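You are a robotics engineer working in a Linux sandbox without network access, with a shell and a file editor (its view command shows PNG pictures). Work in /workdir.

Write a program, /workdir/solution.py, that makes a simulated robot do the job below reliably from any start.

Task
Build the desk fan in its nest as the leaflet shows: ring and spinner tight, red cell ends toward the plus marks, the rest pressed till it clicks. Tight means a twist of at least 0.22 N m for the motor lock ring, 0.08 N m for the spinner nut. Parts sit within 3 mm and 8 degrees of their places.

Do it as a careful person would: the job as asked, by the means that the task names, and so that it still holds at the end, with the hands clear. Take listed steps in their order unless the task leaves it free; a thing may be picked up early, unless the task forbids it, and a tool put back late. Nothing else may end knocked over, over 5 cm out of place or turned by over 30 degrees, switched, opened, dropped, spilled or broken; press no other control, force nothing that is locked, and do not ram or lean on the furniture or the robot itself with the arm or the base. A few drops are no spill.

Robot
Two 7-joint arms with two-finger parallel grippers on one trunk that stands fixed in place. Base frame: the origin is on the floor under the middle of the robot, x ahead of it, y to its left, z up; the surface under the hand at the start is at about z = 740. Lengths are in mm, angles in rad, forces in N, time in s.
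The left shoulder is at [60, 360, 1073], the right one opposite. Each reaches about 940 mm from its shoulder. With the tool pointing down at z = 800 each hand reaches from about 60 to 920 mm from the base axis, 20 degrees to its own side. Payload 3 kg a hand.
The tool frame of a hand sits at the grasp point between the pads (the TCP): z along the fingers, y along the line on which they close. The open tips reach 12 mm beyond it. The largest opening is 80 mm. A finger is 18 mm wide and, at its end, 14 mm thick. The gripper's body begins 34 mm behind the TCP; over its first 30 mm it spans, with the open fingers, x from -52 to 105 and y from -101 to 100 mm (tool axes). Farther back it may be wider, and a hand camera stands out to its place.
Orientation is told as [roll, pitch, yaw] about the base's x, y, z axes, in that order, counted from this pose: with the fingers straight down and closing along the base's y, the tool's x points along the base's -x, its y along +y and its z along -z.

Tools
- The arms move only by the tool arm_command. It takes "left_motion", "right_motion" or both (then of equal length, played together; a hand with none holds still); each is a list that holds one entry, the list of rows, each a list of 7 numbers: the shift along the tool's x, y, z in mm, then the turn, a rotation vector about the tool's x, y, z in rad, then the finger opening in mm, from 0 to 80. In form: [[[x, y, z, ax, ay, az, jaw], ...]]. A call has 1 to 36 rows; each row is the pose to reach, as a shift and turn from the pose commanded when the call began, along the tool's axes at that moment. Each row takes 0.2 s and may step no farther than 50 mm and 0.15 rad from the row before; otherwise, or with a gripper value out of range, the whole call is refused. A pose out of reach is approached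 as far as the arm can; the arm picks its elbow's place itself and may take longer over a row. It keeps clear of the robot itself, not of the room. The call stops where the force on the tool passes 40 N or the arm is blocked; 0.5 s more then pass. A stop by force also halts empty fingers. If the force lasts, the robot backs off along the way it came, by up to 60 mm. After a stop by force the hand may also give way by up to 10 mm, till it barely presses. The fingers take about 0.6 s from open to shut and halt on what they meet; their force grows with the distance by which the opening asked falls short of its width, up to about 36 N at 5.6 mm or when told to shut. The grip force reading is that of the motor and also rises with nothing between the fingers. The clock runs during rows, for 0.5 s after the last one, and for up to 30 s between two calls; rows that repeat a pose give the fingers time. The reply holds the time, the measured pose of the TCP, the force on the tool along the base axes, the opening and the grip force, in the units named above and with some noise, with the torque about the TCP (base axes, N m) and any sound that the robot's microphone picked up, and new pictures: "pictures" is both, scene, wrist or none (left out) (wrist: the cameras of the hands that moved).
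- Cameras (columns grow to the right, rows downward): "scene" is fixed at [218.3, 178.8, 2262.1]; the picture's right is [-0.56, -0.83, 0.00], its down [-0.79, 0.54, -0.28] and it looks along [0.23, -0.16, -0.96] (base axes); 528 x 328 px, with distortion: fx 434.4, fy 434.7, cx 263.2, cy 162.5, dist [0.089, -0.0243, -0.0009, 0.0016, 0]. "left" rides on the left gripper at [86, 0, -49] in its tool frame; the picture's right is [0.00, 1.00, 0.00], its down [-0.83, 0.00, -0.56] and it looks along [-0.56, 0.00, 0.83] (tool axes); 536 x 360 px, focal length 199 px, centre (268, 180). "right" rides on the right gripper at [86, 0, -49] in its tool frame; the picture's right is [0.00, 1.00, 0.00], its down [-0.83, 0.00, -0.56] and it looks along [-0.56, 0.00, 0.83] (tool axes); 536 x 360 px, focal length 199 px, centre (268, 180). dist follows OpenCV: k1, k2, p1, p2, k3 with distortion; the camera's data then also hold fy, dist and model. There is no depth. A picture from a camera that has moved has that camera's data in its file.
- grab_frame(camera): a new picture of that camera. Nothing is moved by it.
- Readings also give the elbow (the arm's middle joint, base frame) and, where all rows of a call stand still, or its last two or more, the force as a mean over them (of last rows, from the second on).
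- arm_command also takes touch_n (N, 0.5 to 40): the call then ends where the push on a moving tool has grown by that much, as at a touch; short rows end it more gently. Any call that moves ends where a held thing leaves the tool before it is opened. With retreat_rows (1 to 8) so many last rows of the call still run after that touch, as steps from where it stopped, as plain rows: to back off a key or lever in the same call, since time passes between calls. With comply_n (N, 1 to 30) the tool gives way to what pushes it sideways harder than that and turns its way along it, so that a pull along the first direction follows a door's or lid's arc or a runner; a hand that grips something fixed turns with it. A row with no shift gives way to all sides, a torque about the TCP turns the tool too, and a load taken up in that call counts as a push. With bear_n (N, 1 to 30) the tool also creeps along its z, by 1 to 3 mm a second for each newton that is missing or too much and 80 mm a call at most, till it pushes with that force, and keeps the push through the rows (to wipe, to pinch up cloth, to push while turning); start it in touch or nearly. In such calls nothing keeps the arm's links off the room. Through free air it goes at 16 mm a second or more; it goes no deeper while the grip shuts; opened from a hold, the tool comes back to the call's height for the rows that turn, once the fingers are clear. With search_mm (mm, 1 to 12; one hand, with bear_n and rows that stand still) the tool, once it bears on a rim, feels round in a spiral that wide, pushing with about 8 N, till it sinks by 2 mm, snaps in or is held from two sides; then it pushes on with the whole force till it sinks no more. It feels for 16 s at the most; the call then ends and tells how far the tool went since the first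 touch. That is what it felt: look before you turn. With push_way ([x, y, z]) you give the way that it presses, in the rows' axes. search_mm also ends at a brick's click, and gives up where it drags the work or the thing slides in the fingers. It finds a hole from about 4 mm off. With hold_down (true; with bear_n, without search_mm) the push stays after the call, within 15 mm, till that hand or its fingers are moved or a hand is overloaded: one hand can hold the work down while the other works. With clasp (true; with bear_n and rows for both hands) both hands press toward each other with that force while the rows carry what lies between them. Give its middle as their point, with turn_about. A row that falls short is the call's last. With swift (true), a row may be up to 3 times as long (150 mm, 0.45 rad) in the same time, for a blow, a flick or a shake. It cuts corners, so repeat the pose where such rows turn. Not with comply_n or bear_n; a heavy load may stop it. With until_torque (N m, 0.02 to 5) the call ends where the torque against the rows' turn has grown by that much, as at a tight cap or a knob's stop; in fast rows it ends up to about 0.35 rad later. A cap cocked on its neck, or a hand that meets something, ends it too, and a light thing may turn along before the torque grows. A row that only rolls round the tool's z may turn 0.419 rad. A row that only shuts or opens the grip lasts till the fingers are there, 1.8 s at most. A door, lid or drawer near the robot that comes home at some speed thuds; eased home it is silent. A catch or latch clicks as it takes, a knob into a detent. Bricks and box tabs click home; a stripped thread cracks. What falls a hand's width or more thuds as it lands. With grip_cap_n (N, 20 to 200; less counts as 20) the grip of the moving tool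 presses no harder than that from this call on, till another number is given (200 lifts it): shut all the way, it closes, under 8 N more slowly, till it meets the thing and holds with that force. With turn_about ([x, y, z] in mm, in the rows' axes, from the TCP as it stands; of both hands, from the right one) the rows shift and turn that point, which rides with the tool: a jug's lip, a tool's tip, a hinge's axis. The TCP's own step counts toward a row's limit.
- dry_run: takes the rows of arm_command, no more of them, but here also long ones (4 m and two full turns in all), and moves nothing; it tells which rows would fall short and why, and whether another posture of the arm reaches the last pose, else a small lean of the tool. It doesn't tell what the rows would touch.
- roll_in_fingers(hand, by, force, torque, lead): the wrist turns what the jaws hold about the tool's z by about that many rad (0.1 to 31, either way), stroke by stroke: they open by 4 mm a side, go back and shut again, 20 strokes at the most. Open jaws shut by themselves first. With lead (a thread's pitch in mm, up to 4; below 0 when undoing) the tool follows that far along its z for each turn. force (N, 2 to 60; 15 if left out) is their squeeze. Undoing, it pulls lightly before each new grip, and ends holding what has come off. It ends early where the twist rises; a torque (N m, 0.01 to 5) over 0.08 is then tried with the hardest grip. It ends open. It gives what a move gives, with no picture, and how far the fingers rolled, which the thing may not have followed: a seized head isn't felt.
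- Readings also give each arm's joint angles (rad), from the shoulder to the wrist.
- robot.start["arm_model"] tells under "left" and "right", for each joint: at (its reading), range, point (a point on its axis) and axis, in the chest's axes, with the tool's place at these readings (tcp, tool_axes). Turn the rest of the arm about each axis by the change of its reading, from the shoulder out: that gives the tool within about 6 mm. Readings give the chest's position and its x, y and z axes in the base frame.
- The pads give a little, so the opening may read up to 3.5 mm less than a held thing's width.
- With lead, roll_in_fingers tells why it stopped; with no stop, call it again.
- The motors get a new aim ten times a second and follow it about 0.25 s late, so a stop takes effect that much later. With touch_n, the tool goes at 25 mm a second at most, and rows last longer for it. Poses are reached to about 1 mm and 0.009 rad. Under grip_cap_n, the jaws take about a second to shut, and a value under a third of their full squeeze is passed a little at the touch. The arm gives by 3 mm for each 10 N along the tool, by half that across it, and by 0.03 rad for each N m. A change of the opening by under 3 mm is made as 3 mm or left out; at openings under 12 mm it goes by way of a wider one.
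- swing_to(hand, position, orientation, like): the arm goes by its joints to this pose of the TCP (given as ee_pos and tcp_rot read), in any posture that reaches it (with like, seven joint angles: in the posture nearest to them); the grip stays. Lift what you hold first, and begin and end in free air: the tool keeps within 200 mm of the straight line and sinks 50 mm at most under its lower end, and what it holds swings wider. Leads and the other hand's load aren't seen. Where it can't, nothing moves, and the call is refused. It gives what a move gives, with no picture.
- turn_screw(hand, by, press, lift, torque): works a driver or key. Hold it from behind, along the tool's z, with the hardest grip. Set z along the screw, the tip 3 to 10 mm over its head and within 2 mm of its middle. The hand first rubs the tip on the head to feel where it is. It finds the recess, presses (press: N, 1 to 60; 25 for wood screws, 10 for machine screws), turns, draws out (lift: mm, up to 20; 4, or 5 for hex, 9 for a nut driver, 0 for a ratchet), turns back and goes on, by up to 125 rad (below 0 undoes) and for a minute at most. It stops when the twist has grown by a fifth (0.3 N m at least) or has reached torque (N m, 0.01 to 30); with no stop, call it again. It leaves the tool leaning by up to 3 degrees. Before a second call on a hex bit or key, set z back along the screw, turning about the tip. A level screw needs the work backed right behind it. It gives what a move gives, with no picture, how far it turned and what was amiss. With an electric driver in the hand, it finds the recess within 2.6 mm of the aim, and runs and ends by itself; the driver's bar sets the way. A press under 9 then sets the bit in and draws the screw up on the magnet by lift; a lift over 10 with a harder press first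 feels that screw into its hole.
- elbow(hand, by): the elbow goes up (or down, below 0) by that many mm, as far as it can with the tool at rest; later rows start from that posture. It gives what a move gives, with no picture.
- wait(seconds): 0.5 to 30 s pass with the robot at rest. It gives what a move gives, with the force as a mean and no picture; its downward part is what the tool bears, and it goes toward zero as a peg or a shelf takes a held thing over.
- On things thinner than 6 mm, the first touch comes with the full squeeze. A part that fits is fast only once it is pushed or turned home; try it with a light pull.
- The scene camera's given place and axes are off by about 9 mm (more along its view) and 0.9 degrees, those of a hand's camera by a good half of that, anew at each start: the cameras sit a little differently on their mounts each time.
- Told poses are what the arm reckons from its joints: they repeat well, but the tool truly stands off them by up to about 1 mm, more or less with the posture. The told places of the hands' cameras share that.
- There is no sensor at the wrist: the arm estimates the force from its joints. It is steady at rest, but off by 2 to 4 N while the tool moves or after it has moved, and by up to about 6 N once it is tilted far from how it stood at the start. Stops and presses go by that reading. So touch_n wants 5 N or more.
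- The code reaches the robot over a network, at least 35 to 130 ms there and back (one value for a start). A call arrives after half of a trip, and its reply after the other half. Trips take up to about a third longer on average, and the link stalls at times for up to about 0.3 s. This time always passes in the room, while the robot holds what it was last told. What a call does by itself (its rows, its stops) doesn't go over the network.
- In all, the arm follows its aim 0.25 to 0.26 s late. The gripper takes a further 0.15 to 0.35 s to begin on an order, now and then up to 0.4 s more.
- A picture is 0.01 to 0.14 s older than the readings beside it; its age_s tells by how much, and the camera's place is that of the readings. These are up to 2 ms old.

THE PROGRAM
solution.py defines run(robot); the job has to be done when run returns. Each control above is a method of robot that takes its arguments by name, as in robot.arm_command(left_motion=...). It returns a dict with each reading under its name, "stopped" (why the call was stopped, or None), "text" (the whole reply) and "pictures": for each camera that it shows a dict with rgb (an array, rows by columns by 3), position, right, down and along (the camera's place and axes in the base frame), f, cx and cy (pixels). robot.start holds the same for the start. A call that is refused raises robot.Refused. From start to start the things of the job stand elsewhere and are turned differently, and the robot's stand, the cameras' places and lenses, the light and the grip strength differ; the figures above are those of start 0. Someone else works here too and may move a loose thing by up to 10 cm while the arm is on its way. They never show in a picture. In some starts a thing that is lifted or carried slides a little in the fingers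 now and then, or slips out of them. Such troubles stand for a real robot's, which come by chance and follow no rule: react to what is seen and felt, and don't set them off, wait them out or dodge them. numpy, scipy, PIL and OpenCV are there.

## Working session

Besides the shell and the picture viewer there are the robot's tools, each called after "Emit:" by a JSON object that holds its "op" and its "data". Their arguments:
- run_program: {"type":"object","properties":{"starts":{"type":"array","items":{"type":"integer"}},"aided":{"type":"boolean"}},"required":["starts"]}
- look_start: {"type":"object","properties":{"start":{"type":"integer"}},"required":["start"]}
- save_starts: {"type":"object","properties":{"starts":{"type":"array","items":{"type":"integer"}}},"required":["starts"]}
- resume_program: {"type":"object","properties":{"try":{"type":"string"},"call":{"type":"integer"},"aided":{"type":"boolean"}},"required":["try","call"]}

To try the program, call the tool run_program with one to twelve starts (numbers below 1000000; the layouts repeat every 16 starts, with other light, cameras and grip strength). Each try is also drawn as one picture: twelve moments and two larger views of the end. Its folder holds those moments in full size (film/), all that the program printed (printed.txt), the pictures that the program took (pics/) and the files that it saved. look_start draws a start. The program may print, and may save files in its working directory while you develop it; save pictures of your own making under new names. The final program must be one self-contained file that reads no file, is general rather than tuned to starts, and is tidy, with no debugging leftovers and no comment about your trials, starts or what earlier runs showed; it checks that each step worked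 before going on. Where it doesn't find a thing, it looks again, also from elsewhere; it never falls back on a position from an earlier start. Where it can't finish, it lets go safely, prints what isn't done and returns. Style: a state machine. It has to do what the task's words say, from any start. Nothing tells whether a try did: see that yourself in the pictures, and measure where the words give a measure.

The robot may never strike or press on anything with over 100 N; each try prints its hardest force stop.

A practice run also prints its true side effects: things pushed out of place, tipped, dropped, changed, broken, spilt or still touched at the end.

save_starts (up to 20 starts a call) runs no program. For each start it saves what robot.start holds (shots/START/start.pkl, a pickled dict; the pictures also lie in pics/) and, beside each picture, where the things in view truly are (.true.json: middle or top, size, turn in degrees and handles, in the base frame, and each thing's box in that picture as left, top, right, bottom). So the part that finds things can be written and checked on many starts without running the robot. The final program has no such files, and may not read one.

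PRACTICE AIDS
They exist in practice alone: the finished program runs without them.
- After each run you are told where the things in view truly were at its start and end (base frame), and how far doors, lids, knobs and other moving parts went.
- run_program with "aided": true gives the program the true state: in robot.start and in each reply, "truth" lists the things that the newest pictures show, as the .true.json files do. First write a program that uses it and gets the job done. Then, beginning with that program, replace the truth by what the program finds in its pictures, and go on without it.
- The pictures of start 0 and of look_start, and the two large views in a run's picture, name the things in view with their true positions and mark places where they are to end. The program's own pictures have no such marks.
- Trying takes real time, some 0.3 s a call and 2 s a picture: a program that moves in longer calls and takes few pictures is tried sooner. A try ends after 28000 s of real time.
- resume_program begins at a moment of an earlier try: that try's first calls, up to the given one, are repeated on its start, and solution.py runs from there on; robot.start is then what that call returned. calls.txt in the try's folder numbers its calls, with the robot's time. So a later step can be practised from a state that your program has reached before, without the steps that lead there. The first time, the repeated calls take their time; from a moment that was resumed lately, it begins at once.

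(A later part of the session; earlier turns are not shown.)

```bash
cd /workdir; cat src/p2_arm.py src/p3_map.py
```

```text
# ---------------------------------------------------------------------------------------------
# The arms
# ---------------------------------------------------------------------------------------------

TOOL_DOWN = np.diag([-1.0, 1.0, -1.0])
TIP = 12.0                  # the fingertips reach so far beyond the TCP
LET_GO = 7.5                # the fingers open by so much to leave a part in its place
TRAVEL = TABLE + 150        # an empty hand passes over everything on the table at this height


def tool_at(pos, yaw, pitch=0.0):
    """A tool pose; a positive pitch raises the camera's side of the hand."""
    c, s = np.cos(pitch), np.sin(pitch)
    return Pose(np.asarray(pos, float), spin(yaw) @ np.array([[c, 0, s], [0, 1, 0], [-s, 0, c]]) @ TOOL_DOWN)


def tool_yaw(tool):
    return float(np.arctan2(-tool.rot[0, 1], tool.rot[1, 1]))


def tool_pitch(tool):
    return float(np.arctan2(tool.rot[2, 0], -tool.rot[2, 2]))


def alike(one, other, angle):
    """Whether two poses differ by less than this turn."""
    return np.trace(one.rot.T @ other.rot) > 1 + 2 * np.cos(angle)


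class Link:
    """The robot and its latest reply."""

    def __init__(self, robot):
        self.robot = robot
        self.reply = robot.start
        self.clicks = 0

    def call(self, control, **arguments):
        try:
            self.reply = getattr(self.robot, control)(**arguments)
        except self.robot.Refused as refusal:
            raise Setback(f"{control} was refused: {refusal}") from None
        heard = str(self.reply.get("heard", ""))
        self.clicks += ("snap" in heard or "click" in heard) - ("pop" in heard)
        return self.reply["stopped"] or ""


class Arm:
    def __init__(self, link, side):
        self.link, self.side = link, side
        self.sign = 1 if side == "left" else -1
        self.shoulder = np.add(link.reply["chest position"], link.reply["arm_model"][side]["point"][0])
        self.aim = self.pose    # the pose that was last commanded, as far as it is known
        self.jaw = 80.0
        self.perch = np.array([400, 560 * self.sign, TABLE + 310])      # where it is parked
        self.parked = False
        self.home = link.reply[f"{side}_joint angles"]
        self.mount = Pose(np.zeros(3), np.eye(3))   # its camera's true pose, from the told one
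        self.white = np.ones(3, np.float32)         # the tint in which that camera shows grey

    def reading(self, name):
        return np.array(self.link.reply[f"{self.side}_{name}"], float)

    @property
    def pose(self):
        return Pose(self.pos, Rotation.from_euler("xyz", self.reading("tcp_rot")).as_matrix() @ TOOL_DOWN)

    @property
    def pos(self):
        return self.reading("ee_pos")

    @property
    def opening(self):
        return float(self.reading("grip_width"))

    def azimuth(self, pos):
        return np.arctan2(pos[1] - self.shoulder[1], pos[0] - self.shoulder[0])

    def easy_yaw(self, pos):
        """The tool's yaw at which the last joint stands in the middle of its range."""
        return self.azimuth(pos) - self.sign * PI / 4

    def wrist_turn(self, tool):
        return wrap(tool_yaw(tool) - self.easy_yaw(tool.pos))

    def turn_to(self, tool):
        """How far the wrist has to turn from the aim; its joint tells which way round it is wound."""
        wound = self.sign * (self.reading("joint angles")[6] + PI / 4)
        return self.wrist_turn(tool) - wound - wrap(self.wrist_turn(self.aim) - wound)

    def strain(self, tool):
        """0 for an easy pose, more toward the arm's limits, infinite beyond them."""
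        axis = tool.rot[:, 2]
        to_shoulder = self.shoulder - (tool.pos - 207 * axis)
        along = to_shoulder @ axis
        stretch = np.hypot(along, np.linalg.norm(to_shoulder - along * axis) - 88)
        turn = abs(self.wrist_turn(tool))
        if not 250 < stretch < 708 or turn > 2.6:
            return np.inf
        return max(0, stretch - 680) / 15 + max(0, 290 - stretch) / 20 + 2 * max(0, turn - 2.0)

    def path(self, goal, stride):
        """Poses from the aim to the goal, eased in and out, turning the way that the wrist allows."""
        start = self.aim
        turn = self.turn_to(goal) + self.azimuth(goal.pos) - self.azimuth(start.pos)
        lean = Rotation.from_matrix(start.rot.T @ spin(-turn) @ goal.rot).as_rotvec()
        need = max(np.linalg.norm(goal.pos - start.pos) / stride, (abs(turn) + np.linalg.norm(lean)) / 0.14)
        count = max(1, int(np.ceil(need)))
        pace = np.ones(count) if count < 3 else np.r_[0.35, 0.7, np.ones(count - 2), 0.7, 0.35]
        return [Pose(start.pos + (goal.pos - start.pos) * share,
                     spin(turn * share) @ start.rot @ Rotation.from_rotvec(lean * share).as_matrix())
                for share in np.cumsum(pace) / pace.sum()]

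    def call(self, control, **arguments):
        self.parked = False
        stopped = self.link.call(control, **arguments)
        if stopped or control != "arm_command":
            self.aim = self.pose
        if "left the tool" in stopped:
            raise Setback("the part slipped out of the fingers")
        return stopped

    def play(self, poses, look=False, **options):
        steps = [self.aim.inverse().then(pose) for pose in poses]
        rows = [[*map(float, np.r_[step.pos, Rotation.from_matrix(step.rot).as_rotvec()]), float(self.jaw)]
                for step in steps]
        if look:
            options["pictures"] = "wrist"
        stopped = self.call("arm_command", **{f"{self.side}_motion": [rows]}, **options)
        if not stopped:
            # The arm ends up to a millimetre off its aim, so a small gap is only partly believed.
            aim, pose = poses[-1], self.pose
            gap, twist = pose.pos - aim.pos, Rotation.from_matrix(aim.rot.T @ pose.rot).as_rotvec()
            trust = 1.0 if np.linalg.norm(gap) > 2 or np.linalg.norm(twist) > 0.02 else 0.3
            self.aim = Pose(aim.pos + trust * gap, aim.rot @ Rotation.from_rotvec(trust * twist).as_matrix())
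        return stopped

    def move(self, goal, jaw=None, stride=45.0, look=False, touch=None):
        """Moves in a straight line; with `touch`, tells whether it ended at one."""
        if jaw is not None:
            self.jaw = min(jaw, 80.0)
        options = {"touch_n": touch} if touch else {}
        for _ in range(4):
            poses = self.path(goal, stride)
            count = min(len(poses), 20 if abs(self.turn_to(goal)) > 1.6 else 35)
            last = count == len(poses)
            stopped = self.play(poses[:count] + poses[-1:] * (look and last), look and last, **options)
            if stopped and not touch:
                raise Setback(f"the {self.side} hand was stopped: {stopped}")
            if stopped or last and np.linalg.norm(self.pos - goal.pos) < 6 and alike(self.pose, goal, 0.06):
                return bool(stopped)
        raise Setback(f"the {self.side} hand does not get where it should")

    def lift(self, by, stride=25.0):
        self.move(self.aim.raised(by), stride=stride)

    def rise(self, z, stride=45.0):
        if self.aim.pos[2] < z - 1:
            self.lift(z - self.aim.pos[2], stride)

    def travel(self, goal, jaw, terrain, look=False):
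        """Takes the empty hand to a pose, by way of free air unless it is near and the way is clear."""
        if (apart(goal.pos, self.pos) > 90 or not alike(self.aim, goal, 0.32)
                or any(terrain.crowding(*stance) > 2 for stance in product(self.path(goal, 10), (self.jaw, jaw)))):
            self.rise(TRAVEL)
            if goal.pos[2] < TRAVEL - 5:
                self.move(goal.raised(TRAVEL - goal.pos[2]), jaw)
        self.move(goal, jaw, look=look)

    def grip(self, jaw):
        self.jaw = min(jaw, 80.0)
        self.play([self.aim] * 3)

    def bear(self, force, rows, look=False):
        """Pushes straight down with this force."""
        way = [float(v) for v in -UP @ self.aim.rot]
        self.play([self.aim] * rows, look, bear_n=force, push_way=way)
        self.aim = self.aim.raised(self.pos[2] - self.aim.pos[2])

    def withdraw(self):
        """Lets go, rises to free air and takes an easy posture there."""
        if not self.parked:
            self.grip(self.opening + LET_GO)
            with suppress(Setback):     # a joint may be at its end; the swing frees it
                self.park()
            if self.pos[2] < TRAVEL - 65:
                raise Setback(f"the {self.side} hand does not get clear of the table")
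            self.call("swing_to", hand=self.side, position=self.perch.tolist(), orientation=[0, 0, 0], like=self.home)
            self.parked = True

    def park(self):
        if not self.parked:
            self.rise(TRAVEL + 40)
            self.move(tool_at(self.perch, 0.0), jaw=80)
            self.parked = True


# ---------------------------------------------------------------------------------------------
# The map's grid
# ---------------------------------------------------------------------------------------------

CELL_SIZE = 2.5
MAP_CORNER = np.array([150.0, -800.0])
MAP_SHAPE = (400, 680)


def cells(points):
    index = np.rint((np.asarray(points)[..., :2] - MAP_CORNER) / CELL_SIZE).astype(int)
    return np.clip(index, 0, np.array(MAP_SHAPE) - 1)


def cell_point(index):
    return np.insert(np.asarray(index) * CELL_SIZE + MAP_CORNER, 2, TABLE, axis=-1)


GRID = cell_point(np.moveaxis(np.indices(MAP_SHAPE), 0, -1))
```

```bash
cd /workdir; cat src/p4_plan.py
```

```text
# ---------------------------------------------------------------------------------------------
# Room for the hand
# ---------------------------------------------------------------------------------------------

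HAND_BODY = np.vstack([
    lattice(np.linspace(-19, 19, 5), np.linspace(-100, 100, 21), -35),
    lattice((-23, 23), np.linspace(-103, 103, 21), (-42, -53, -64, -75)),
    lattice((-53, -42, -31), np.linspace(-20, 20, 5), (-47, -62, -77)),
    lattice(np.linspace(30, 104, 9), np.linspace(-18, 18, 5), -44),
    lattice(114, (-18, 0, 18), -68),
    lathe((55, -110), (55, -200))[::2], lathe((94, -122))])
FINGER = np.vstack([lattice((-9, -3, 3, 9), (0, 7, 14), TIP), lattice((-9, 0, 9), (15,), -4),
                    lattice((-10, 0, 10), (20,), -14), lattice((-11, 0, 11), (26,), -25)])


def finger_points(jaw):
    finger = FINGER + [0, jaw / 2, 0]
    return np.vstack([finger, finger * [1, -1, 1]])


def post(radius, tall, x=0.0, y=0.0):
    return (x, y, 0, 0, radius, tall)


def slab(x0, x1, half_width, tall, y=0.0):
    return ((x0 + x1) / 2, y, (x1 - x0) / 2, half_width, 0, tall)


DOME = ((74.5, 8), (72, 14), (69, 18), (64, 22), (56, 26), (47, 30), (35, 33), (21.5, 40), (4, 46))


def bulk(kind):
    """A part as upright blocks: x, y, half length, half width, rounding, height."""
    if kind is GUARD:
        return [*(post(*ring) for ring in DOME), *(post(10, 4, x, y) for x, y in CORNERS)]
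    if kind is MOTOR:
        return [slab(-14, 14, 17, 25), post(5, 58)]
    if kind is BOARD:
        return [slab(-21, 21, 16, 12), post(3, 32)]
    if kind.half[0] == kind.half[1]:
        return [post(kind.half[0], kind.tall)]
    return [slab(-kind.half[0], kind.half[0], kind.half[1], kind.tall)]


def fan_bulk(done):
    """The nest and the fan, as far as the steps `done` have built it."""
    blocks = [slab(-165, 70, 115, 6), slab(FOOT - 24, FOOT + 24, 100, 16), slab(FOOT - 12, FOOT + 12, 12, 26, -88),
              slab(FOOT - 12, FOOT + 12, 12, 26, 88), slab(FOOT + 25, 0, 19, 40), post(74.5, 46),
              *(slab(-158, -90, 10, 15, y) for y in (-72, 72)), slab(FOOT - 10, FOOT + 10, 110, 15),
              *(post(10, 46, x, y) for x, y in CORNERS), *(post(3.5, 59, x, y) for x, y in CORNERS)]
    for step in done:
        if step.kind is GUARD:
            blocks += [(*block[:5], block[5] + step.seat) for block in bulk(GUARD)]
        elif step.kind is CELL:
            blocks.append(slab(FOOT - 9, FOOT + 9, 32.5, step.seat + CELL.tall, step.place[1]))
        elif step.kind is COVER:
            blocks.append(slab(FOOT - 24, FOOT + 24, 100, step.seat + COVER.tall))
        else:
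            radius = 3 if step.kind in (MOTOR, BOARD) else step.kind.half[0]
            blocks.append(post(radius, step.seat + step.kind.tall, *step.place))
    return blocks


class Clutter:
    """Things that are no part of the kit, as layers: their tops, and each cell's distance from them."""

    def __init__(self, heights=np.zeros(MAP_SHAPE)):
        levels = (0, 14, 30, 45, 60, 78, 98, 118, 145, 175, 205, 240, 270)
        layers = [(top, heights > floor) for floor, top in zip(levels, levels[1:]) if (heights > floor).any()]
        self.tops = [top for top, _ in layers]
        self.gaps = np.zeros((*MAP_SHAPE, len(layers)), np.float32)
        for index, (_, layer) in enumerate(layers):
            self.gaps[..., index] = ndimage.distance_transform_edt(~layer) * CELL_SIZE


class Terrain:
    """What stands on the table."""

    def __init__(self, clutter, fan, done, parts):
        self.clutter = clutter
        rows = []
        for pose, blocks in [(fan, fan_bulk(done))] + [(part.pose, bulk(part.kind)) for part in parts]:
            for x, y, *shape in blocks:
                rows.append([*pose.point([x, y, 0])[:2], np.cos(pose.yaw), np.sin(pose.yaw), *shape])
        self.blocks = np.array(rows)
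        self.tops = np.r_[self.blocks[:, 7], clutter.tops]

    def gaps(self, points):
        """The level distance from each point to each thing."""
        x, y, cos, sin, length, width, rounding, _ = self.blocks.T
        dx, dy = points[:, :1] - x, points[:, 1:2] - y
        beyond = np.hypot(np.maximum(abs(dx * cos + dy * sin) - length, 0), np.maximum(abs(dy * cos - dx * sin) - width, 0))
        return np.hstack([np.maximum(beyond - rounding, 0), self.clutter.gaps[tuple(cells(points).T)]])

    def clearance(self, points):
        over = np.maximum(points[:, 2:] - TABLE - self.tops, 0)
        return float(np.hypot(self.gaps(points), over).min())

    def crowding(self, tool, jaw=None):
        """0 for a hand with room round it, more for a tight spot, infinite if it would touch."""
        points = tool.point(HAND_BODY)
        body = min(self.clearance(points), points[:, 2].min() - TABLE)
        fingers = np.inf if jaw is None else self.clearance(tool.point(finger_points(jaw)))
        if body < 2 or fingers < 1.5:
            return np.inf
        return 5 * max(0, 1 - body / 14) ** 2 + 4 * max(0, 1 - fingers / 7) ** 2

    def highest(self, start, end, radius):
        """The top of whatever lies within `radius` of a line."""
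        near = self.gaps(np.linspace(start, end, 60)).min(axis=0) < radius
        return float(self.tops[near].max(initial=0))


# ---------------------------------------------------------------------------------------------
# Choosing grips
# ---------------------------------------------------------------------------------------------

@dataclass
class Plan:
    """How a hand takes a part, and where it puts it: in its place, or down for another grip."""
    arm: Arm
    part: Part
    grip: Grip
    tool: Pose
    jaw: float
    cost: float
    goal: Pose = None
    final: bool = True

    def moved_to(self, pose):
        """The tool's pose with the part at this one."""
        squared = self.part.pose.turned(self.grip.skew * UP, self.tool.pos)
        return pose.then(squared.inverse().then(self.tool))


PITCHES = (0.0, -0.13, 0.13, -0.24, 0.26, 0.45, 0.65)
TIPPING = (-0.5, 0.85)      # the farthest that the hand can pitch with its fingertips on the table
TURNS = wrap(np.arange(24) * PI / 12)


def effort(arm, tool):
    """The strain of coming down to a pose."""
    return arm.strain(tool) + arm.strain(tool.raised(50))


def picks(arms, part, terrain, pitches=PITCHES, fitting=False):
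    """The ways in which a part can be taken, easiest first."""
    found = []
    for grip in part.kind.grips:
        if fitting and not grip.fits:
            continue
        yaws = part.pose.yaw + (TURNS if grip.flats is None else grip.flats + grip.skew + np.array([0, PI]))
        span = grip.width + 25 * abs(grip.skew)
        for pitch in pitches:
            lift = grip.tip + TIP * np.cos(pitch) + 9 * abs(np.sin(pitch))
            for yaw, along in ((yaw, along) for yaw in yaws for along in grip.along):
                tool = tool_at(part.pose.pos + lift * UP + along * heading(yaw - grip.skew), yaw, pitch)
                efforts = [effort(arm, tool) for arm in arms]
                if min(efforts) == np.inf:
                    continue
                jaw = min(80.0, span + 16)
                crowding = terrain.crowding(tool, jaw)
                if crowding > 0:
                    crowding, jaw = min((crowding, jaw), (terrain.crowding(tool, span + 8) + 0.5, span + 8))
                cost = crowding + grip.cost + 8 * abs(pitch) + abs(along) / 60
                found += [Plan(arm, part, grip, tool, jaw, cost + extra)
                          for arm, extra in zip(arms, efforts) if cost + extra < np.inf]
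    return sorted(found, key=lambda plan: plan.cost)


def place_of(step, fan, turn=0.0):
    return fan.then(Pose(np.array([*step.place, step.seat]), spin(step.turn + turn)))


def stance_cost(plan, step, tool, terrain):
    """How well a tool pose suits a step."""
    cost = effort(plan.arm, tool) + (1.0 if step.thread else 0.2) * abs(plan.arm.wrist_turn(tool))
    if cost == np.inf:
        return cost
    if step.place == (0, 0):
        return cost + terrain.crowding(tool)
    return cost + 0.5 * terrain.crowding(tool.raised(6 if step.lean else 0), plan.grip.width + LET_GO)


def fitting_plan(arms, part, step, fans, terrain):
    """The easiest way to take the part straight to its place, or None."""
    kind, best, stances = part.kind, None, {}
    turns = np.arange(0, 2 * PI - 0.01, kind.symmetry) if kind.symmetry else TURNS
    for pick in picks(arms, part, terrain, PITCHES[:1 if step.thread else 5], fitting=True):
        if best and pick.cost > best.cost:
            break
        arm, fan = pick.arm, fans[pick.arm]
        for turn in turns:
            goal = place_of(step, fan, turn)
            goal = goal.turned(-step.lean * fan.rot[:, 1], goal.pos + kind.tall / 2 * UP)
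            end = pick.moved_to(goal)
            key = (arm, *np.round(end.rot[:, 0], 2), *np.round(end.pos / 3))
            if key not in stances:
                stances[key] = stance_cost(pick, step, end, terrain)
            cost = pick.cost + stances[key] + 0.15 * abs(arm.wrist_turn(end) - arm.wrist_turn(pick.tool))
            if cost < (best.cost if best else np.inf):
                best = replace(pick, goal=goal, cost=cost)
    return best


def righting_plan(arms, part, terrain):
    """The easiest way to tip a fallen part most of a quarter turn toward upright, or None."""
    ways = []
    for pick in picks(arms, part, terrain, TIPPING):
        end = tool_at(pick.tool.pos, tool_yaw(pick.tool), sum(TIPPING) - tool_pitch(pick.tool))
        goal = end.then(pick.tool.inverse().then(part.pose))
        drop = TABLE - np.vstack([end.point(FINGER), goal.point(part.kind.looks[0].corners)])[:, 2].min()
        cost = pick.cost + effort(pick.arm, end.raised(drop)) + terrain.crowding(end.raised(drop), pick.jaw)
        if cost < np.inf and (part.kind.fallen == 2 or goal.rot[2, 0] > 0):
            ways.append(replace(pick, goal=goal.raised(drop), cost=cost, final=False))
    return min(ways, key=lambda way: way.cost, default=None)


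def onward_plan(arms, part, step, fans, terrain):
    return righting_plan(arms, part, terrain) if part.kind.fallen else fitting_plan(arms, part, step, fans, terrain)


def free_spots(arms, part, terrain, table):
    """Places on the table with room for the part and the hand, best first."""
    spots = cell_point(np.argwhere(table[::8, ::8]) * 8)
    room = terrain.gaps(spots).min(axis=1) - part.kind.radius
    ranked = []
    for spot, spare in zip(spots[room > 15], room[room > 15]):
        strain = min(arm.strain(tool_at(spot + 20 * UP, arm.azimuth(spot))) for arm in arms)
        if strain < np.inf:
            ranked.append((strain + apart(spot, part.pose.pos) / 400 + max(0, 90 - spare) / 30, spot))
    return sorted(ranked, key=lambda entry: entry[0])


def relay_plan(arms, part, step, fans, terrain, table):
    """A way to move the part to a free spot from where it can be taken to its place, or None."""
    kind = part.kind
    options = picks(arms, part, terrain)
    options = [pick for arm in arms for pick in [pick for pick in options if pick.arm is arm][:6]]
    places = {arm: place_of(step, fans[arm]).pos + 25 * UP for arm in arms}
    fitters = [arm for arm in arms if arm.strain(tool_at(places[arm], arm.azimuth(places[arm]))) < 2] or arms
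    best, tried = None, 0
    for spot_cost, spot in free_spots(fitters, part, terrain, table):
        if not options or tried == 30 or best and (tried >= 4 or spot_cost > best.cost):
            break
        ways = []
        for pick, turn in ((pick, turn) for pick in options for turn in TURNS[::2]):
            goal = Pose(spot, spin(part.pose.yaw + turn))
            end = pick.moved_to(goal)
            cost = pick.cost + spot_cost + effort(pick.arm, end) + 0.15 * abs(turn)
            if cost < np.inf:
                cost += terrain.crowding(end, min(80.0, pick.grip.width + 16))
                ways.append(replace(pick, goal=goal, cost=cost, final=False))
        onward = {}
        for way in sorted(ways, key=lambda way: way.cost):
            if way.cost >= (best.cost if best else np.inf):
                break
            key = round(way.goal.yaw, 2) if kind.symmetry else 0
            if key not in onward:
                onward[key] = onward_plan(fitters, Part(kind, way.goal), step, fans, terrain)
                if onward[key] and way.cost + onward[key].cost < (best.cost if best else np.inf):
                    best = replace(way, cost=way.cost + onward[key].cost)
        tried += bool(onward)
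    return best


def best_plan(arms, part, step, fans, terrain, table):
    """The part goes straight to its place, unless it is much easier by way of a free spot."""
    plan = onward_plan(arms, part, step, fans, terrain)
    if plan is None or plan.cost > 7:
        relay = relay_plan(arms, part, step, fans, terrain, table)
        if relay and (plan is None or relay.cost + 4 < plan.cost):
            return relay
    return plan


def pressing_pose(arm, spot, yaws, terrain):
    """The easiest pose in which the fingertips, or their lower edge, lie on a spot."""
    tools = []
    for yaw, pitch in product(yaws, PITCHES[:5]):
        rot = tool_at(spot, yaw, pitch).rot
        tools.append(Pose(spot - rot @ [-8 * np.sign(pitch), 0, TIP], rot))
    return min(tools, key=lambda tool: effort(arm, tool) + terrain.crowding(tool) + 12 * abs(tool_pitch(tool))
               + 0.2 * abs(arm.turn_to(tool)))
```

```bash
cd /workdir; cat src/p9_job.py
```

```text
# ---------------------------------------------------------------------------------------------
# The job
# ---------------------------------------------------------------------------------------------

class State(Enum):
    LOCATE = auto()         # find the fan's body
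    CALIBRATE = auto()      # find how each hand's camera sits, from the body's marks
    SURVEY = auto()         # map the table
    INSPECT = auto()        # see from all sides whether a part has fallen over
    CHOOSE = auto()         # plan the next part's grip
    MEASURE = auto()        # see where the body now stands in its nest
    APPROACH = auto()       # see the part from close by
    PICK = auto()
    CARRY = auto()
    SET_DOWN = auto()       # put it on the table, for another grip
    INSERT = auto()
    SCREW = auto()
    PRESS = auto()          # press it home and feel that it is there
    TAKE_OUT = auto()       # bring a part that has stuck back to the table
    RECOVER = auto()
    FINISH = auto()


OVERVIEW = 290.0            # the hand passes over the leaflet at this height
REACH = 860.0               # from a shoulder, on the table
MOST_SETBACKS = 6           # in one step
MOST_CHOICES = 25
CALIBRATION_LOOKS = (       # wrist turn, pitch, distance beyond the foot's middle, height
    (0.0, 0.0, 70, 150), (0.0, 0.0, -20, 75), (1.1, 0.0, 20, 110), (2.2, 0.0, -10, 75), (2.2, 0.0, 60, 140),
    (-1.1, 0.0, 20, 110), (-2.2, 0.0, 60, 140), (-2.2, 0.0, -10, 75))
INSPECTION_LOOKS = ((-2.3, 0), (-1.15, 0), (0.0, 0), (0.0, 70), (1.15, 0), (2.3, 0))    # wrist turn, distance beyond
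PROBES = (np.zeros(3), *(reach * heading(2 * PI * (index + reach) / count)
                         for reach, count in ((1.2, 6), (2.3, 10)) for index in range(count)))


class Job:
    def __init__(self, robot):
        self.link = Link(robot)
        self.arms = [Arm(self.link, side) for side in ("left", "right")]
        self.fans = {}          # the body's pose, as each arm reckons it
        self.calibrated = False
        self.parts, self.clutter, self.table = [], Clutter(), None
        self.done = []
        self.plan = None
        self.hold = None        # the held part's pose in the tool's frame
        self.resume = None      # the state that goes on with a part that was left in its place
        self.high = 0.0         # how far over its seat that part was last felt
        self.measurer = None    # the arm that has seen the body since it was last touched
        self.upset = None       # the name of the part that may have fallen over
        self.doubted = []       # places where a close look did not bear out the survey
        self.surveys = self.setbacks = self.choices = 0

    @property
    def step(self):
        return STEPS[len(self.done)]

    @property
    def fan(self):
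        return self.fans[self.arms[0]]

    def run(self):
        state = State.LOCATE
        while state is not State.FINISH:
            try:
                state = getattr(self, state.name.lower())()
            except Setback as setback:
                print(f"{self.step.kind.name}: {setback}")
                self.setbacks += 1
                state = State.RECOVER if self.setbacks <= MOST_SETBACKS + 2 else State.FINISH
        self.finish()

    # Looking

    def use(self, arm):
        for other in self.arms:
            if other is not arm:
                other.park()
        return arm

    def terrain(self, without=None):
        return Terrain(self.clutter, self.fan, self.done, [part for part in self.parts if part is not without])

    def look(self, arm, target, yaw, pitch, ahead, height):
        """A picture, if one can be had, with the TCP `height` over the target and up to `ahead` beyond it."""
        terrain = self.terrain()
        for beyond in np.arange(ahead, -120, -10):
            tool = tool_at(target + beyond * heading(yaw) + height * UP, yaw, pitch)
            if arm.strain(tool) + terrain.crowding(tool, 80) < 4:
                arm.travel(tool, 80, terrain, look=True)
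                return [View(arm)]
        return []

    def hover_height(self, part):
        return max(part.kind.tall + 32, self.terrain().highest(part.pose.pos, part.pose.pos, 60) + 25)

    def locate(self):
        for arm, (x, y) in product(self.arms, ((540, 80), (640, 240), (450, -60))):
            self.use(arm).move(tool_at([x, y * arm.sign, TABLE + OVERVIEW], 0.0, 0.3), jaw=80, look=True)
            fan = find_fan(View(arm))
            if fan:
                self.fans = dict.fromkeys(self.arms, fan)
                return State.CALIBRATE
        raise Setback("the fan's body is nowhere to be seen")

    def calibrate(self):
        for arm in self.arms:
            self.use(arm)
            fan, views = self.fan, []
            foot = fan.point([FOOT, 0, 0])
            for turn, *stance in CALIBRATION_LOOKS:
                views += self.look(arm, foot, arm.easy_yaw(foot) + turn, *stance)
            views += self.look(arm, fan.pos, fan.yaw, 0.45, 30, 120)
            for marks, within in ((PLUS_MARKS, 20), (MARKS, 4), (MARKS, 2)):
                fan = measure_marks(views, fan, marks, within, calibrate=True)
                if fan is None:
                    raise Setback(f"the {arm.side} camera does not show the body's marks")
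            self.fans[arm], arm.white = fan, white_of(views, fan)
        self.calibrated = True
        return State.SURVEY

    def survey(self):
        shift = 60 * min(self.surveys, 1) * heading(2.4 * self.surveys)
        self.surveys += 1
        views = []
        for arm in sorted(self.arms, key=lambda arm: arm.parked):
            self.use(arm).rise(TABLE + OVERVIEW - 70)
            for x, y in ((-200, 120), (0, 120), (0, 400), (-200, 400)):
                views += self.look(arm, self.fan.pos + shift + [x, y * arm.sign, 0], 0.0, 0.3, 0, OVERVIEW)
        names = {step.kind.name for step in STEPS[len(self.done):]} | {HOLDER.name}
        kinds = [kind for kind in KINDS if kind.name in names and (not kind.fallen or kind.name == self.upset)]
        self.parts, self.clutter, self.table = map_table(views, self.fan, self.done, kinds)
        return State.INSPECT if any(kind.fallen for kind in kinds) else State.CHOOSE

    def inspect(self):
        kinds = [kind for kind in KINDS if kind.name == self.upset]
        for part in self.likely_parts():
            spot = part.pose.pos
            arm = self.use(min(self.arms, key=lambda arm: abs(apart(arm.shoulder, spot) - 520)))
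            views = []
            for turn, ahead in INSPECTION_LOOKS:
                views += self.look(arm, spot, arm.easy_yaw(spot) + turn, 0.0, ahead, self.hover_height(part))
            found = best_match(views, kinds, spot)
            if found:
                part.kind, part.pose, part.evidence = found.kind, found.pose, found.evidence
        return State.CHOOSE

    def measure(self):
        """The body has some play in its nest, so it is seen afresh, from the yaw of the step."""
        plan = self.plan
        arm, fan = plan.arm, self.fans[plan.arm]
        foot, yaw = fan.point([FOOT, 0, 0]), tool_yaw(plan.moved_to(plan.goal))
        filled = [step.place[1] for step in self.done if step.kind is CELL]
        marks = [mark for mark in PLUS_MARKS + MINUS_MARKS if all(abs(mark.point[1] - y) > 33 for y in filled)]
        if marks:
            seen = (measure_marks(self.look(arm, foot, yaw, 0.0, 20, 120), fan, marks, 3)
                    or measure_marks(self.look(arm, foot, arm.easy_yaw(foot), 0.0, 60, 140), fan, marks, 12))
        else:
            seen = measure_by_part(self.look(arm, foot, yaw, 0.0, 65, 85), fan, self.done[-1])
        if seen is None:
            raise Setback("the fan's body is not where it was")
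        shift = seen.then(fan.inverse())
        self.fans = {other: shift.then(pose) for other, pose in self.fans.items()}
        plan.goal, self.measurer = shift.then(plan.goal), arm
        return State.APPROACH

    def approach(self):
        plan = self.plan
        arm, part = plan.arm, plan.part
        was, kind = part.pose, part.kind
        height = self.hover_height(part)
        pitch = 0.0 if kind.fallen else tool_pitch(plan.tool)
        views = self.look(arm, was.pos, tool_yaw(plan.tool), pitch, 60, height + 10)
        arm.travel(plan.tool.raised(TABLE + height - plan.tool.pos[2]), 80, self.terrain(), look=True)
        found = best_match(views + [View(arm)], [kind], was.pos)
        if found is None:
            self.doubted.append(was.pos)
            raise Setback("it is not where it was seen")
        # Which way a fallen part points was better seen from all sides.
        turn = wrap(found.pose.yaw - was.yaw, PI if kind.fallen else kind.symmetry) if kind.symmetry else 0.0
        part.pose = Pose(found.pose.pos, spin(turn) @ was.rot)
        plan.tool = part.pose.then(was.inverse().then(plan.tool))
        clear = self.terrain(without=part).crowding(plan.tool, plan.jaw) < np.inf
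        return State.PICK if clear and abs(turn) < 0.2 else State.CHOOSE

    # Planning

    def likely_parts(self):
        """The things within reach that look like the step's part, the likeliest first."""
        parts = [part for part in self.parts if part.kind.name == self.step.kind.name
                 and any(apart(part.pose.pos, arm.shoulder) < REACH for arm in self.arms)]
        return sorted(parts, key=lambda part: (any(apart(part.pose.pos, spot) < 8 for spot in self.doubted), -part.evidence))

    def choose(self):
        step = self.step
        self.choices += 1
        if self.choices > MOST_CHOICES:
            raise Setback("no grip leads to its place")
        parts = self.likely_parts()
        if not parts:
            raise Setback("it is nowhere to be seen")
        wanted = sum(other.kind is step.kind for other in STEPS[len(self.done):])
        place = self.fan.point([*step.place, 0])
        for part in sorted(parts[:wanted], key=lambda part: apart(part.pose.pos, place)):
            self.plan = best_plan(self.arms, part, step, self.fans, self.terrain(without=part), self.table)
            if self.plan:
                arm = self.use(self.plan.arm)
                return State.MEASURE if self.plan.final and arm is not self.measurer else State.APPROACH
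        raise Setback("no hand can take it")

    # Handling

    def descend(self, tool):
        """Brings the open fingers down round the part."""
        for above in (5, 0):
            if self.plan.arm.move(tool.raised(above), stride=5, touch=12):
                raise Setback("the fingers met something on their way down")

    def grasp(self):
        arm = self.plan.arm
        arm.grip(0)
        if abs(arm.opening + 1 - self.plan.grip.width) > 2.5:
            raise Setback(f"the fingers shut to {arm.opening:.0f} mm, not on the part")

    def pick(self):
        plan = self.plan
        arm, part, grip = plan.arm, plan.part, plan.grip
        arm.move(plan.tool.raised(part.kind.tall - grip.tip + 6), plan.jaw, stride=20)
        self.descend(plan.tool)
        self.grasp()
        # The pads have drawn the part to their middle, and squared it if it has flat sides.
        tool = arm.pose
        along = heading(tool_yaw(tool))
        turn = 0 if grip.flats is None else wrap(tool_yaw(tool) - part.pose.yaw - grip.flats, PI)
        pose = part.pose.turned(turn * UP, tool.pos)
        part.pose = Pose(at_height(tool.pos + along * (along @ (pose.pos - tool.pos)), pose.pos[2]), pose.rot)
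        plan.tool, self.hold = tool, tool.inverse().then(part.pose)
        return State.CARRY

    def lower(self, height, **how):
        """Brings the held part this far over its goal."""
        return self.plan.arm.move(self.plan.goal.raised(height).then(self.hold.inverse()), **how)

    def height(self):
        """How far the held part is over its goal."""
        return self.plan.arm.pose.point(self.hold.pos)[2] - self.plan.goal.pos[2]

    def held_pose(self):
        """The held part's pose, as the latest picture shows it."""
        arm = self.plan.arm
        pose = swung(View(arm), self.plan.part.kind, arm.pose.then(self.hold))
        if pose is None:
            raise Setback("it has slid in the fingers")
        return pose

    def carry(self):
        plan = self.plan
        arm, part = plan.arm, plan.part
        start = arm.pose.point(self.hold.pos)
        terrain = self.terrain(without=part)
        hand = arm.pose.point(HAND_BODY)[:, 2].min() - start[2]
        clear = max(terrain.highest(start, plan.goal.pos, part.kind.radius + 25) + 12,
                    terrain.highest(start, plan.goal.pos, 125) + 18 - hand, start[2] - TABLE + 15, 50)
        arm.lift(TABLE + clear - start[2], stride=20)
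        self.lower(TABLE + clear - plan.goal.pos[2], stride=35)
        return State.INSERT if plan.final else State.SET_DOWN

    def let_go(self, wider):
        arm, self.hold = self.plan.arm, None
        arm.grip(self.plan.grip.width + wider)
        arm.lift(max(30, self.plan.part.kind.tall - self.plan.grip.tip + 10), stride=12)

    def set_down(self):
        self.lower(14, stride=15)
        self.lower(-3, stride=2.5, touch=6)
        self.let_go(min(16, self.plan.jaw - self.plan.grip.width))
        part, goal = self.plan.part, self.plan.goal
        part.pose = Pose(at_height(goal.pos, TABLE), spin(goal.yaw))
        return State.RECOVER if part.kind.fallen else State.CHOOSE

    def insert(self):
        """Lowers the part into its place; where it rests on the rim, it is lifted and tried a little aside."""
        plan, step = self.plan, self.step
        arm, place, rim = plan.arm, plan.goal, step.rim - step.seat
        self.link.clicks, self.measurer, self.resume = 0, None, State.PRESS
        plan.goal = Pose(place.pos - step.shy * self.fan.rot[:, 0], place.rot)
        self.lower(rim + 16, stride=15, look=step.swings)
        if step.swings:
            self.hold = arm.pose.inverse().then(self.held_pose())
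        for offset in PROBES:
            plan.goal = Pose(place.pos + offset, place.rot)
            if self.lower(rim + 3, stride=4, touch=9):
                raise Setback("it meets something above its place")
            if not step.thread:
                self.lower(7 if step.kind is CELL else 0, stride=2.5, touch=7)
            arm.bear(min(step.push, 8), rows=10 if step.thread else 6, look=step.swings)
            if step.swings and self.held_pose().pos[2] - place.pos[2] > rim - 5:
                raise Setback("it has caught on something and swung in the fingers")
            if self.height() > rim + 2.5:
                raise Setback("it meets something above its place")
            if self.height() < rim - 1.3 and step.thread:
                return State.SCREW
            if self.height() < rim - 1.3 and step.push > 8:
                arm.bear(step.push, rows=8)
            if self.height() < rim - 2.5 or self.link.clicks > 0:
                home = self.height() < 1.5
                self.let_go(LET_GO)
                return self.accomplish() if home and self.link.clicks > 0 else State.PRESS
            self.lower(rim + 3, stride=5)
        raise Setback("it does not go into its place")

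    def reach_round(self):
        """Brings the open fingers back to the part that was left in its place."""
        plan = self.plan
        tool = plan.moved_to(plan.goal).raised(self.high)
        plan.arm.travel(tool.raised(40), plan.grip.width + LET_GO, self.terrain(without=plan.part))
        self.descend(tool)

    def roll(self, by, **options):
        """Turns the part on its thread, and tells whether that ended before the whole angle."""
        plan = self.plan
        arm, (lead, _, squeeze) = plan.arm, self.step.thread
        if self.hold is None:
            arm.move(Pose(arm.pos, plan.moved_to(plan.goal).rot))
        self.hold = None
        stopped = arm.call("roll_in_fingers", hand=arm.side, by=by, force=squeeze, lead=lead if by > 0 else -lead,
                           **options)
        arm.jaw = 0 if stopped and by < 0 else plan.grip.width + 13
        if stopped and by > 0 and "twist" not in stopped:
            raise Setback(stopped)
        return bool(stopped)

    def screw(self):
        """The part counts as tight when the twist has been reached twice."""
        step, stops = self.step, 0
        if self.hold is None:
            self.reach_round()
        self.resume, self.high = State.SCREW, (step.rim - step.seat) / 2
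        for _ in range(10):
            stops += self.roll(3 * PI, torque=step.thread[1])
            if stops == 2:
                break
        self.plan.arm.lift(30, stride=12)
        return State.PRESS if stops == 2 else State.TAKE_OUT

    def press(self):
        """The fingertips feel for the part's top, and press harder while it is too high or has not clicked."""
        plan, step = self.plan, self.step
        arm, fan = plan.arm, self.fans[plan.arm]
        terrain = self.terrain(without=plan.part)
        for side in (1, -1, 1):
            spot = fan.point([step.place[0], step.place[1] + side * step.beside, step.seat + step.kind.tall])
            tool = pressing_pose(arm, spot, (tool_yaw(arm.aim), fan.yaw), terrain)
            arm.travel(tool.raised(step.rim - step.seat + 8 if step.straddle else 22), step.straddle, terrain)
            arm.move(tool.raised(9), stride=7, touch=9)
            for force, rows in ((8, 10), (step.press, 8)):
                arm.bear(force, rows)
                high = arm.pos[2] - tool.pos[2]
                home = abs(high) < 2.2 and (self.link.clicks > 0 or not step.click)
                if home or not -2.2 < high < step.rim - step.seat - 1.5:
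                    break
            arm.lift(30, stride=12)
            if home:
                return self.accomplish()
            if high <= -2.2:
                self.resume = None
                raise Setback("it is not in its place")
        if high >= 2.2:
            self.high = 3 if step.swings else high
            return State.TAKE_OUT
        print(f"{step.kind.name}: pressed home, but no click was heard")
        return self.accomplish()

    def accomplish(self):
        self.parts.remove(self.plan.part)
        self.done.append(self.step)
        self.plan = self.resume = None
        self.setbacks = self.choices = 0
        return State.FINISH if len(self.done) == len(STEPS) else State.CHOOSE

    # Setbacks and the end

    def take_out(self):
        plan = self.plan
        self.reach_round()
        if self.step.thread and not any(self.roll(-3 * PI) for _ in range(8)):
            raise Setback("it does not come off its thread")
        self.grasp()
        self.hold = plan.tool.inverse().then(plan.part.pose)
        raise Setback("it has stuck, and is taken out again")

    def recover(self):
        """What is still held goes back to where it was taken, and both arms go to free air."""
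        plan = self.plan
        if self.hold is not None and plan.arm.opening > plan.grip.width - 4:
            plan.goal, plan.final, self.resume = plan.part.pose, False, None
            self.carry()
            self.set_down()
        self.hold, self.upset = None, self.step.kind.name
        for arm in self.arms:
            arm.withdraw()
        if self.setbacks > MOST_SETBACKS:
            return State.FINISH
        return self.resume or (State.SURVEY if self.calibrated else State.LOCATE)

    def finish(self):
        for arm in self.arms:
            try:
                if self.hold is not None and arm is self.plan.arm:
                    arm.bear(5, rows=24)
                arm.withdraw()
                arm.park()
            except Setback as setback:
                print(setback)
        missing = [step.kind.name for step in STEPS[len(self.done):]]
        print("Not done: " + ", ".join(missing) if missing else "The fan is built.")


def run(robot):
    Job(robot).run()
```

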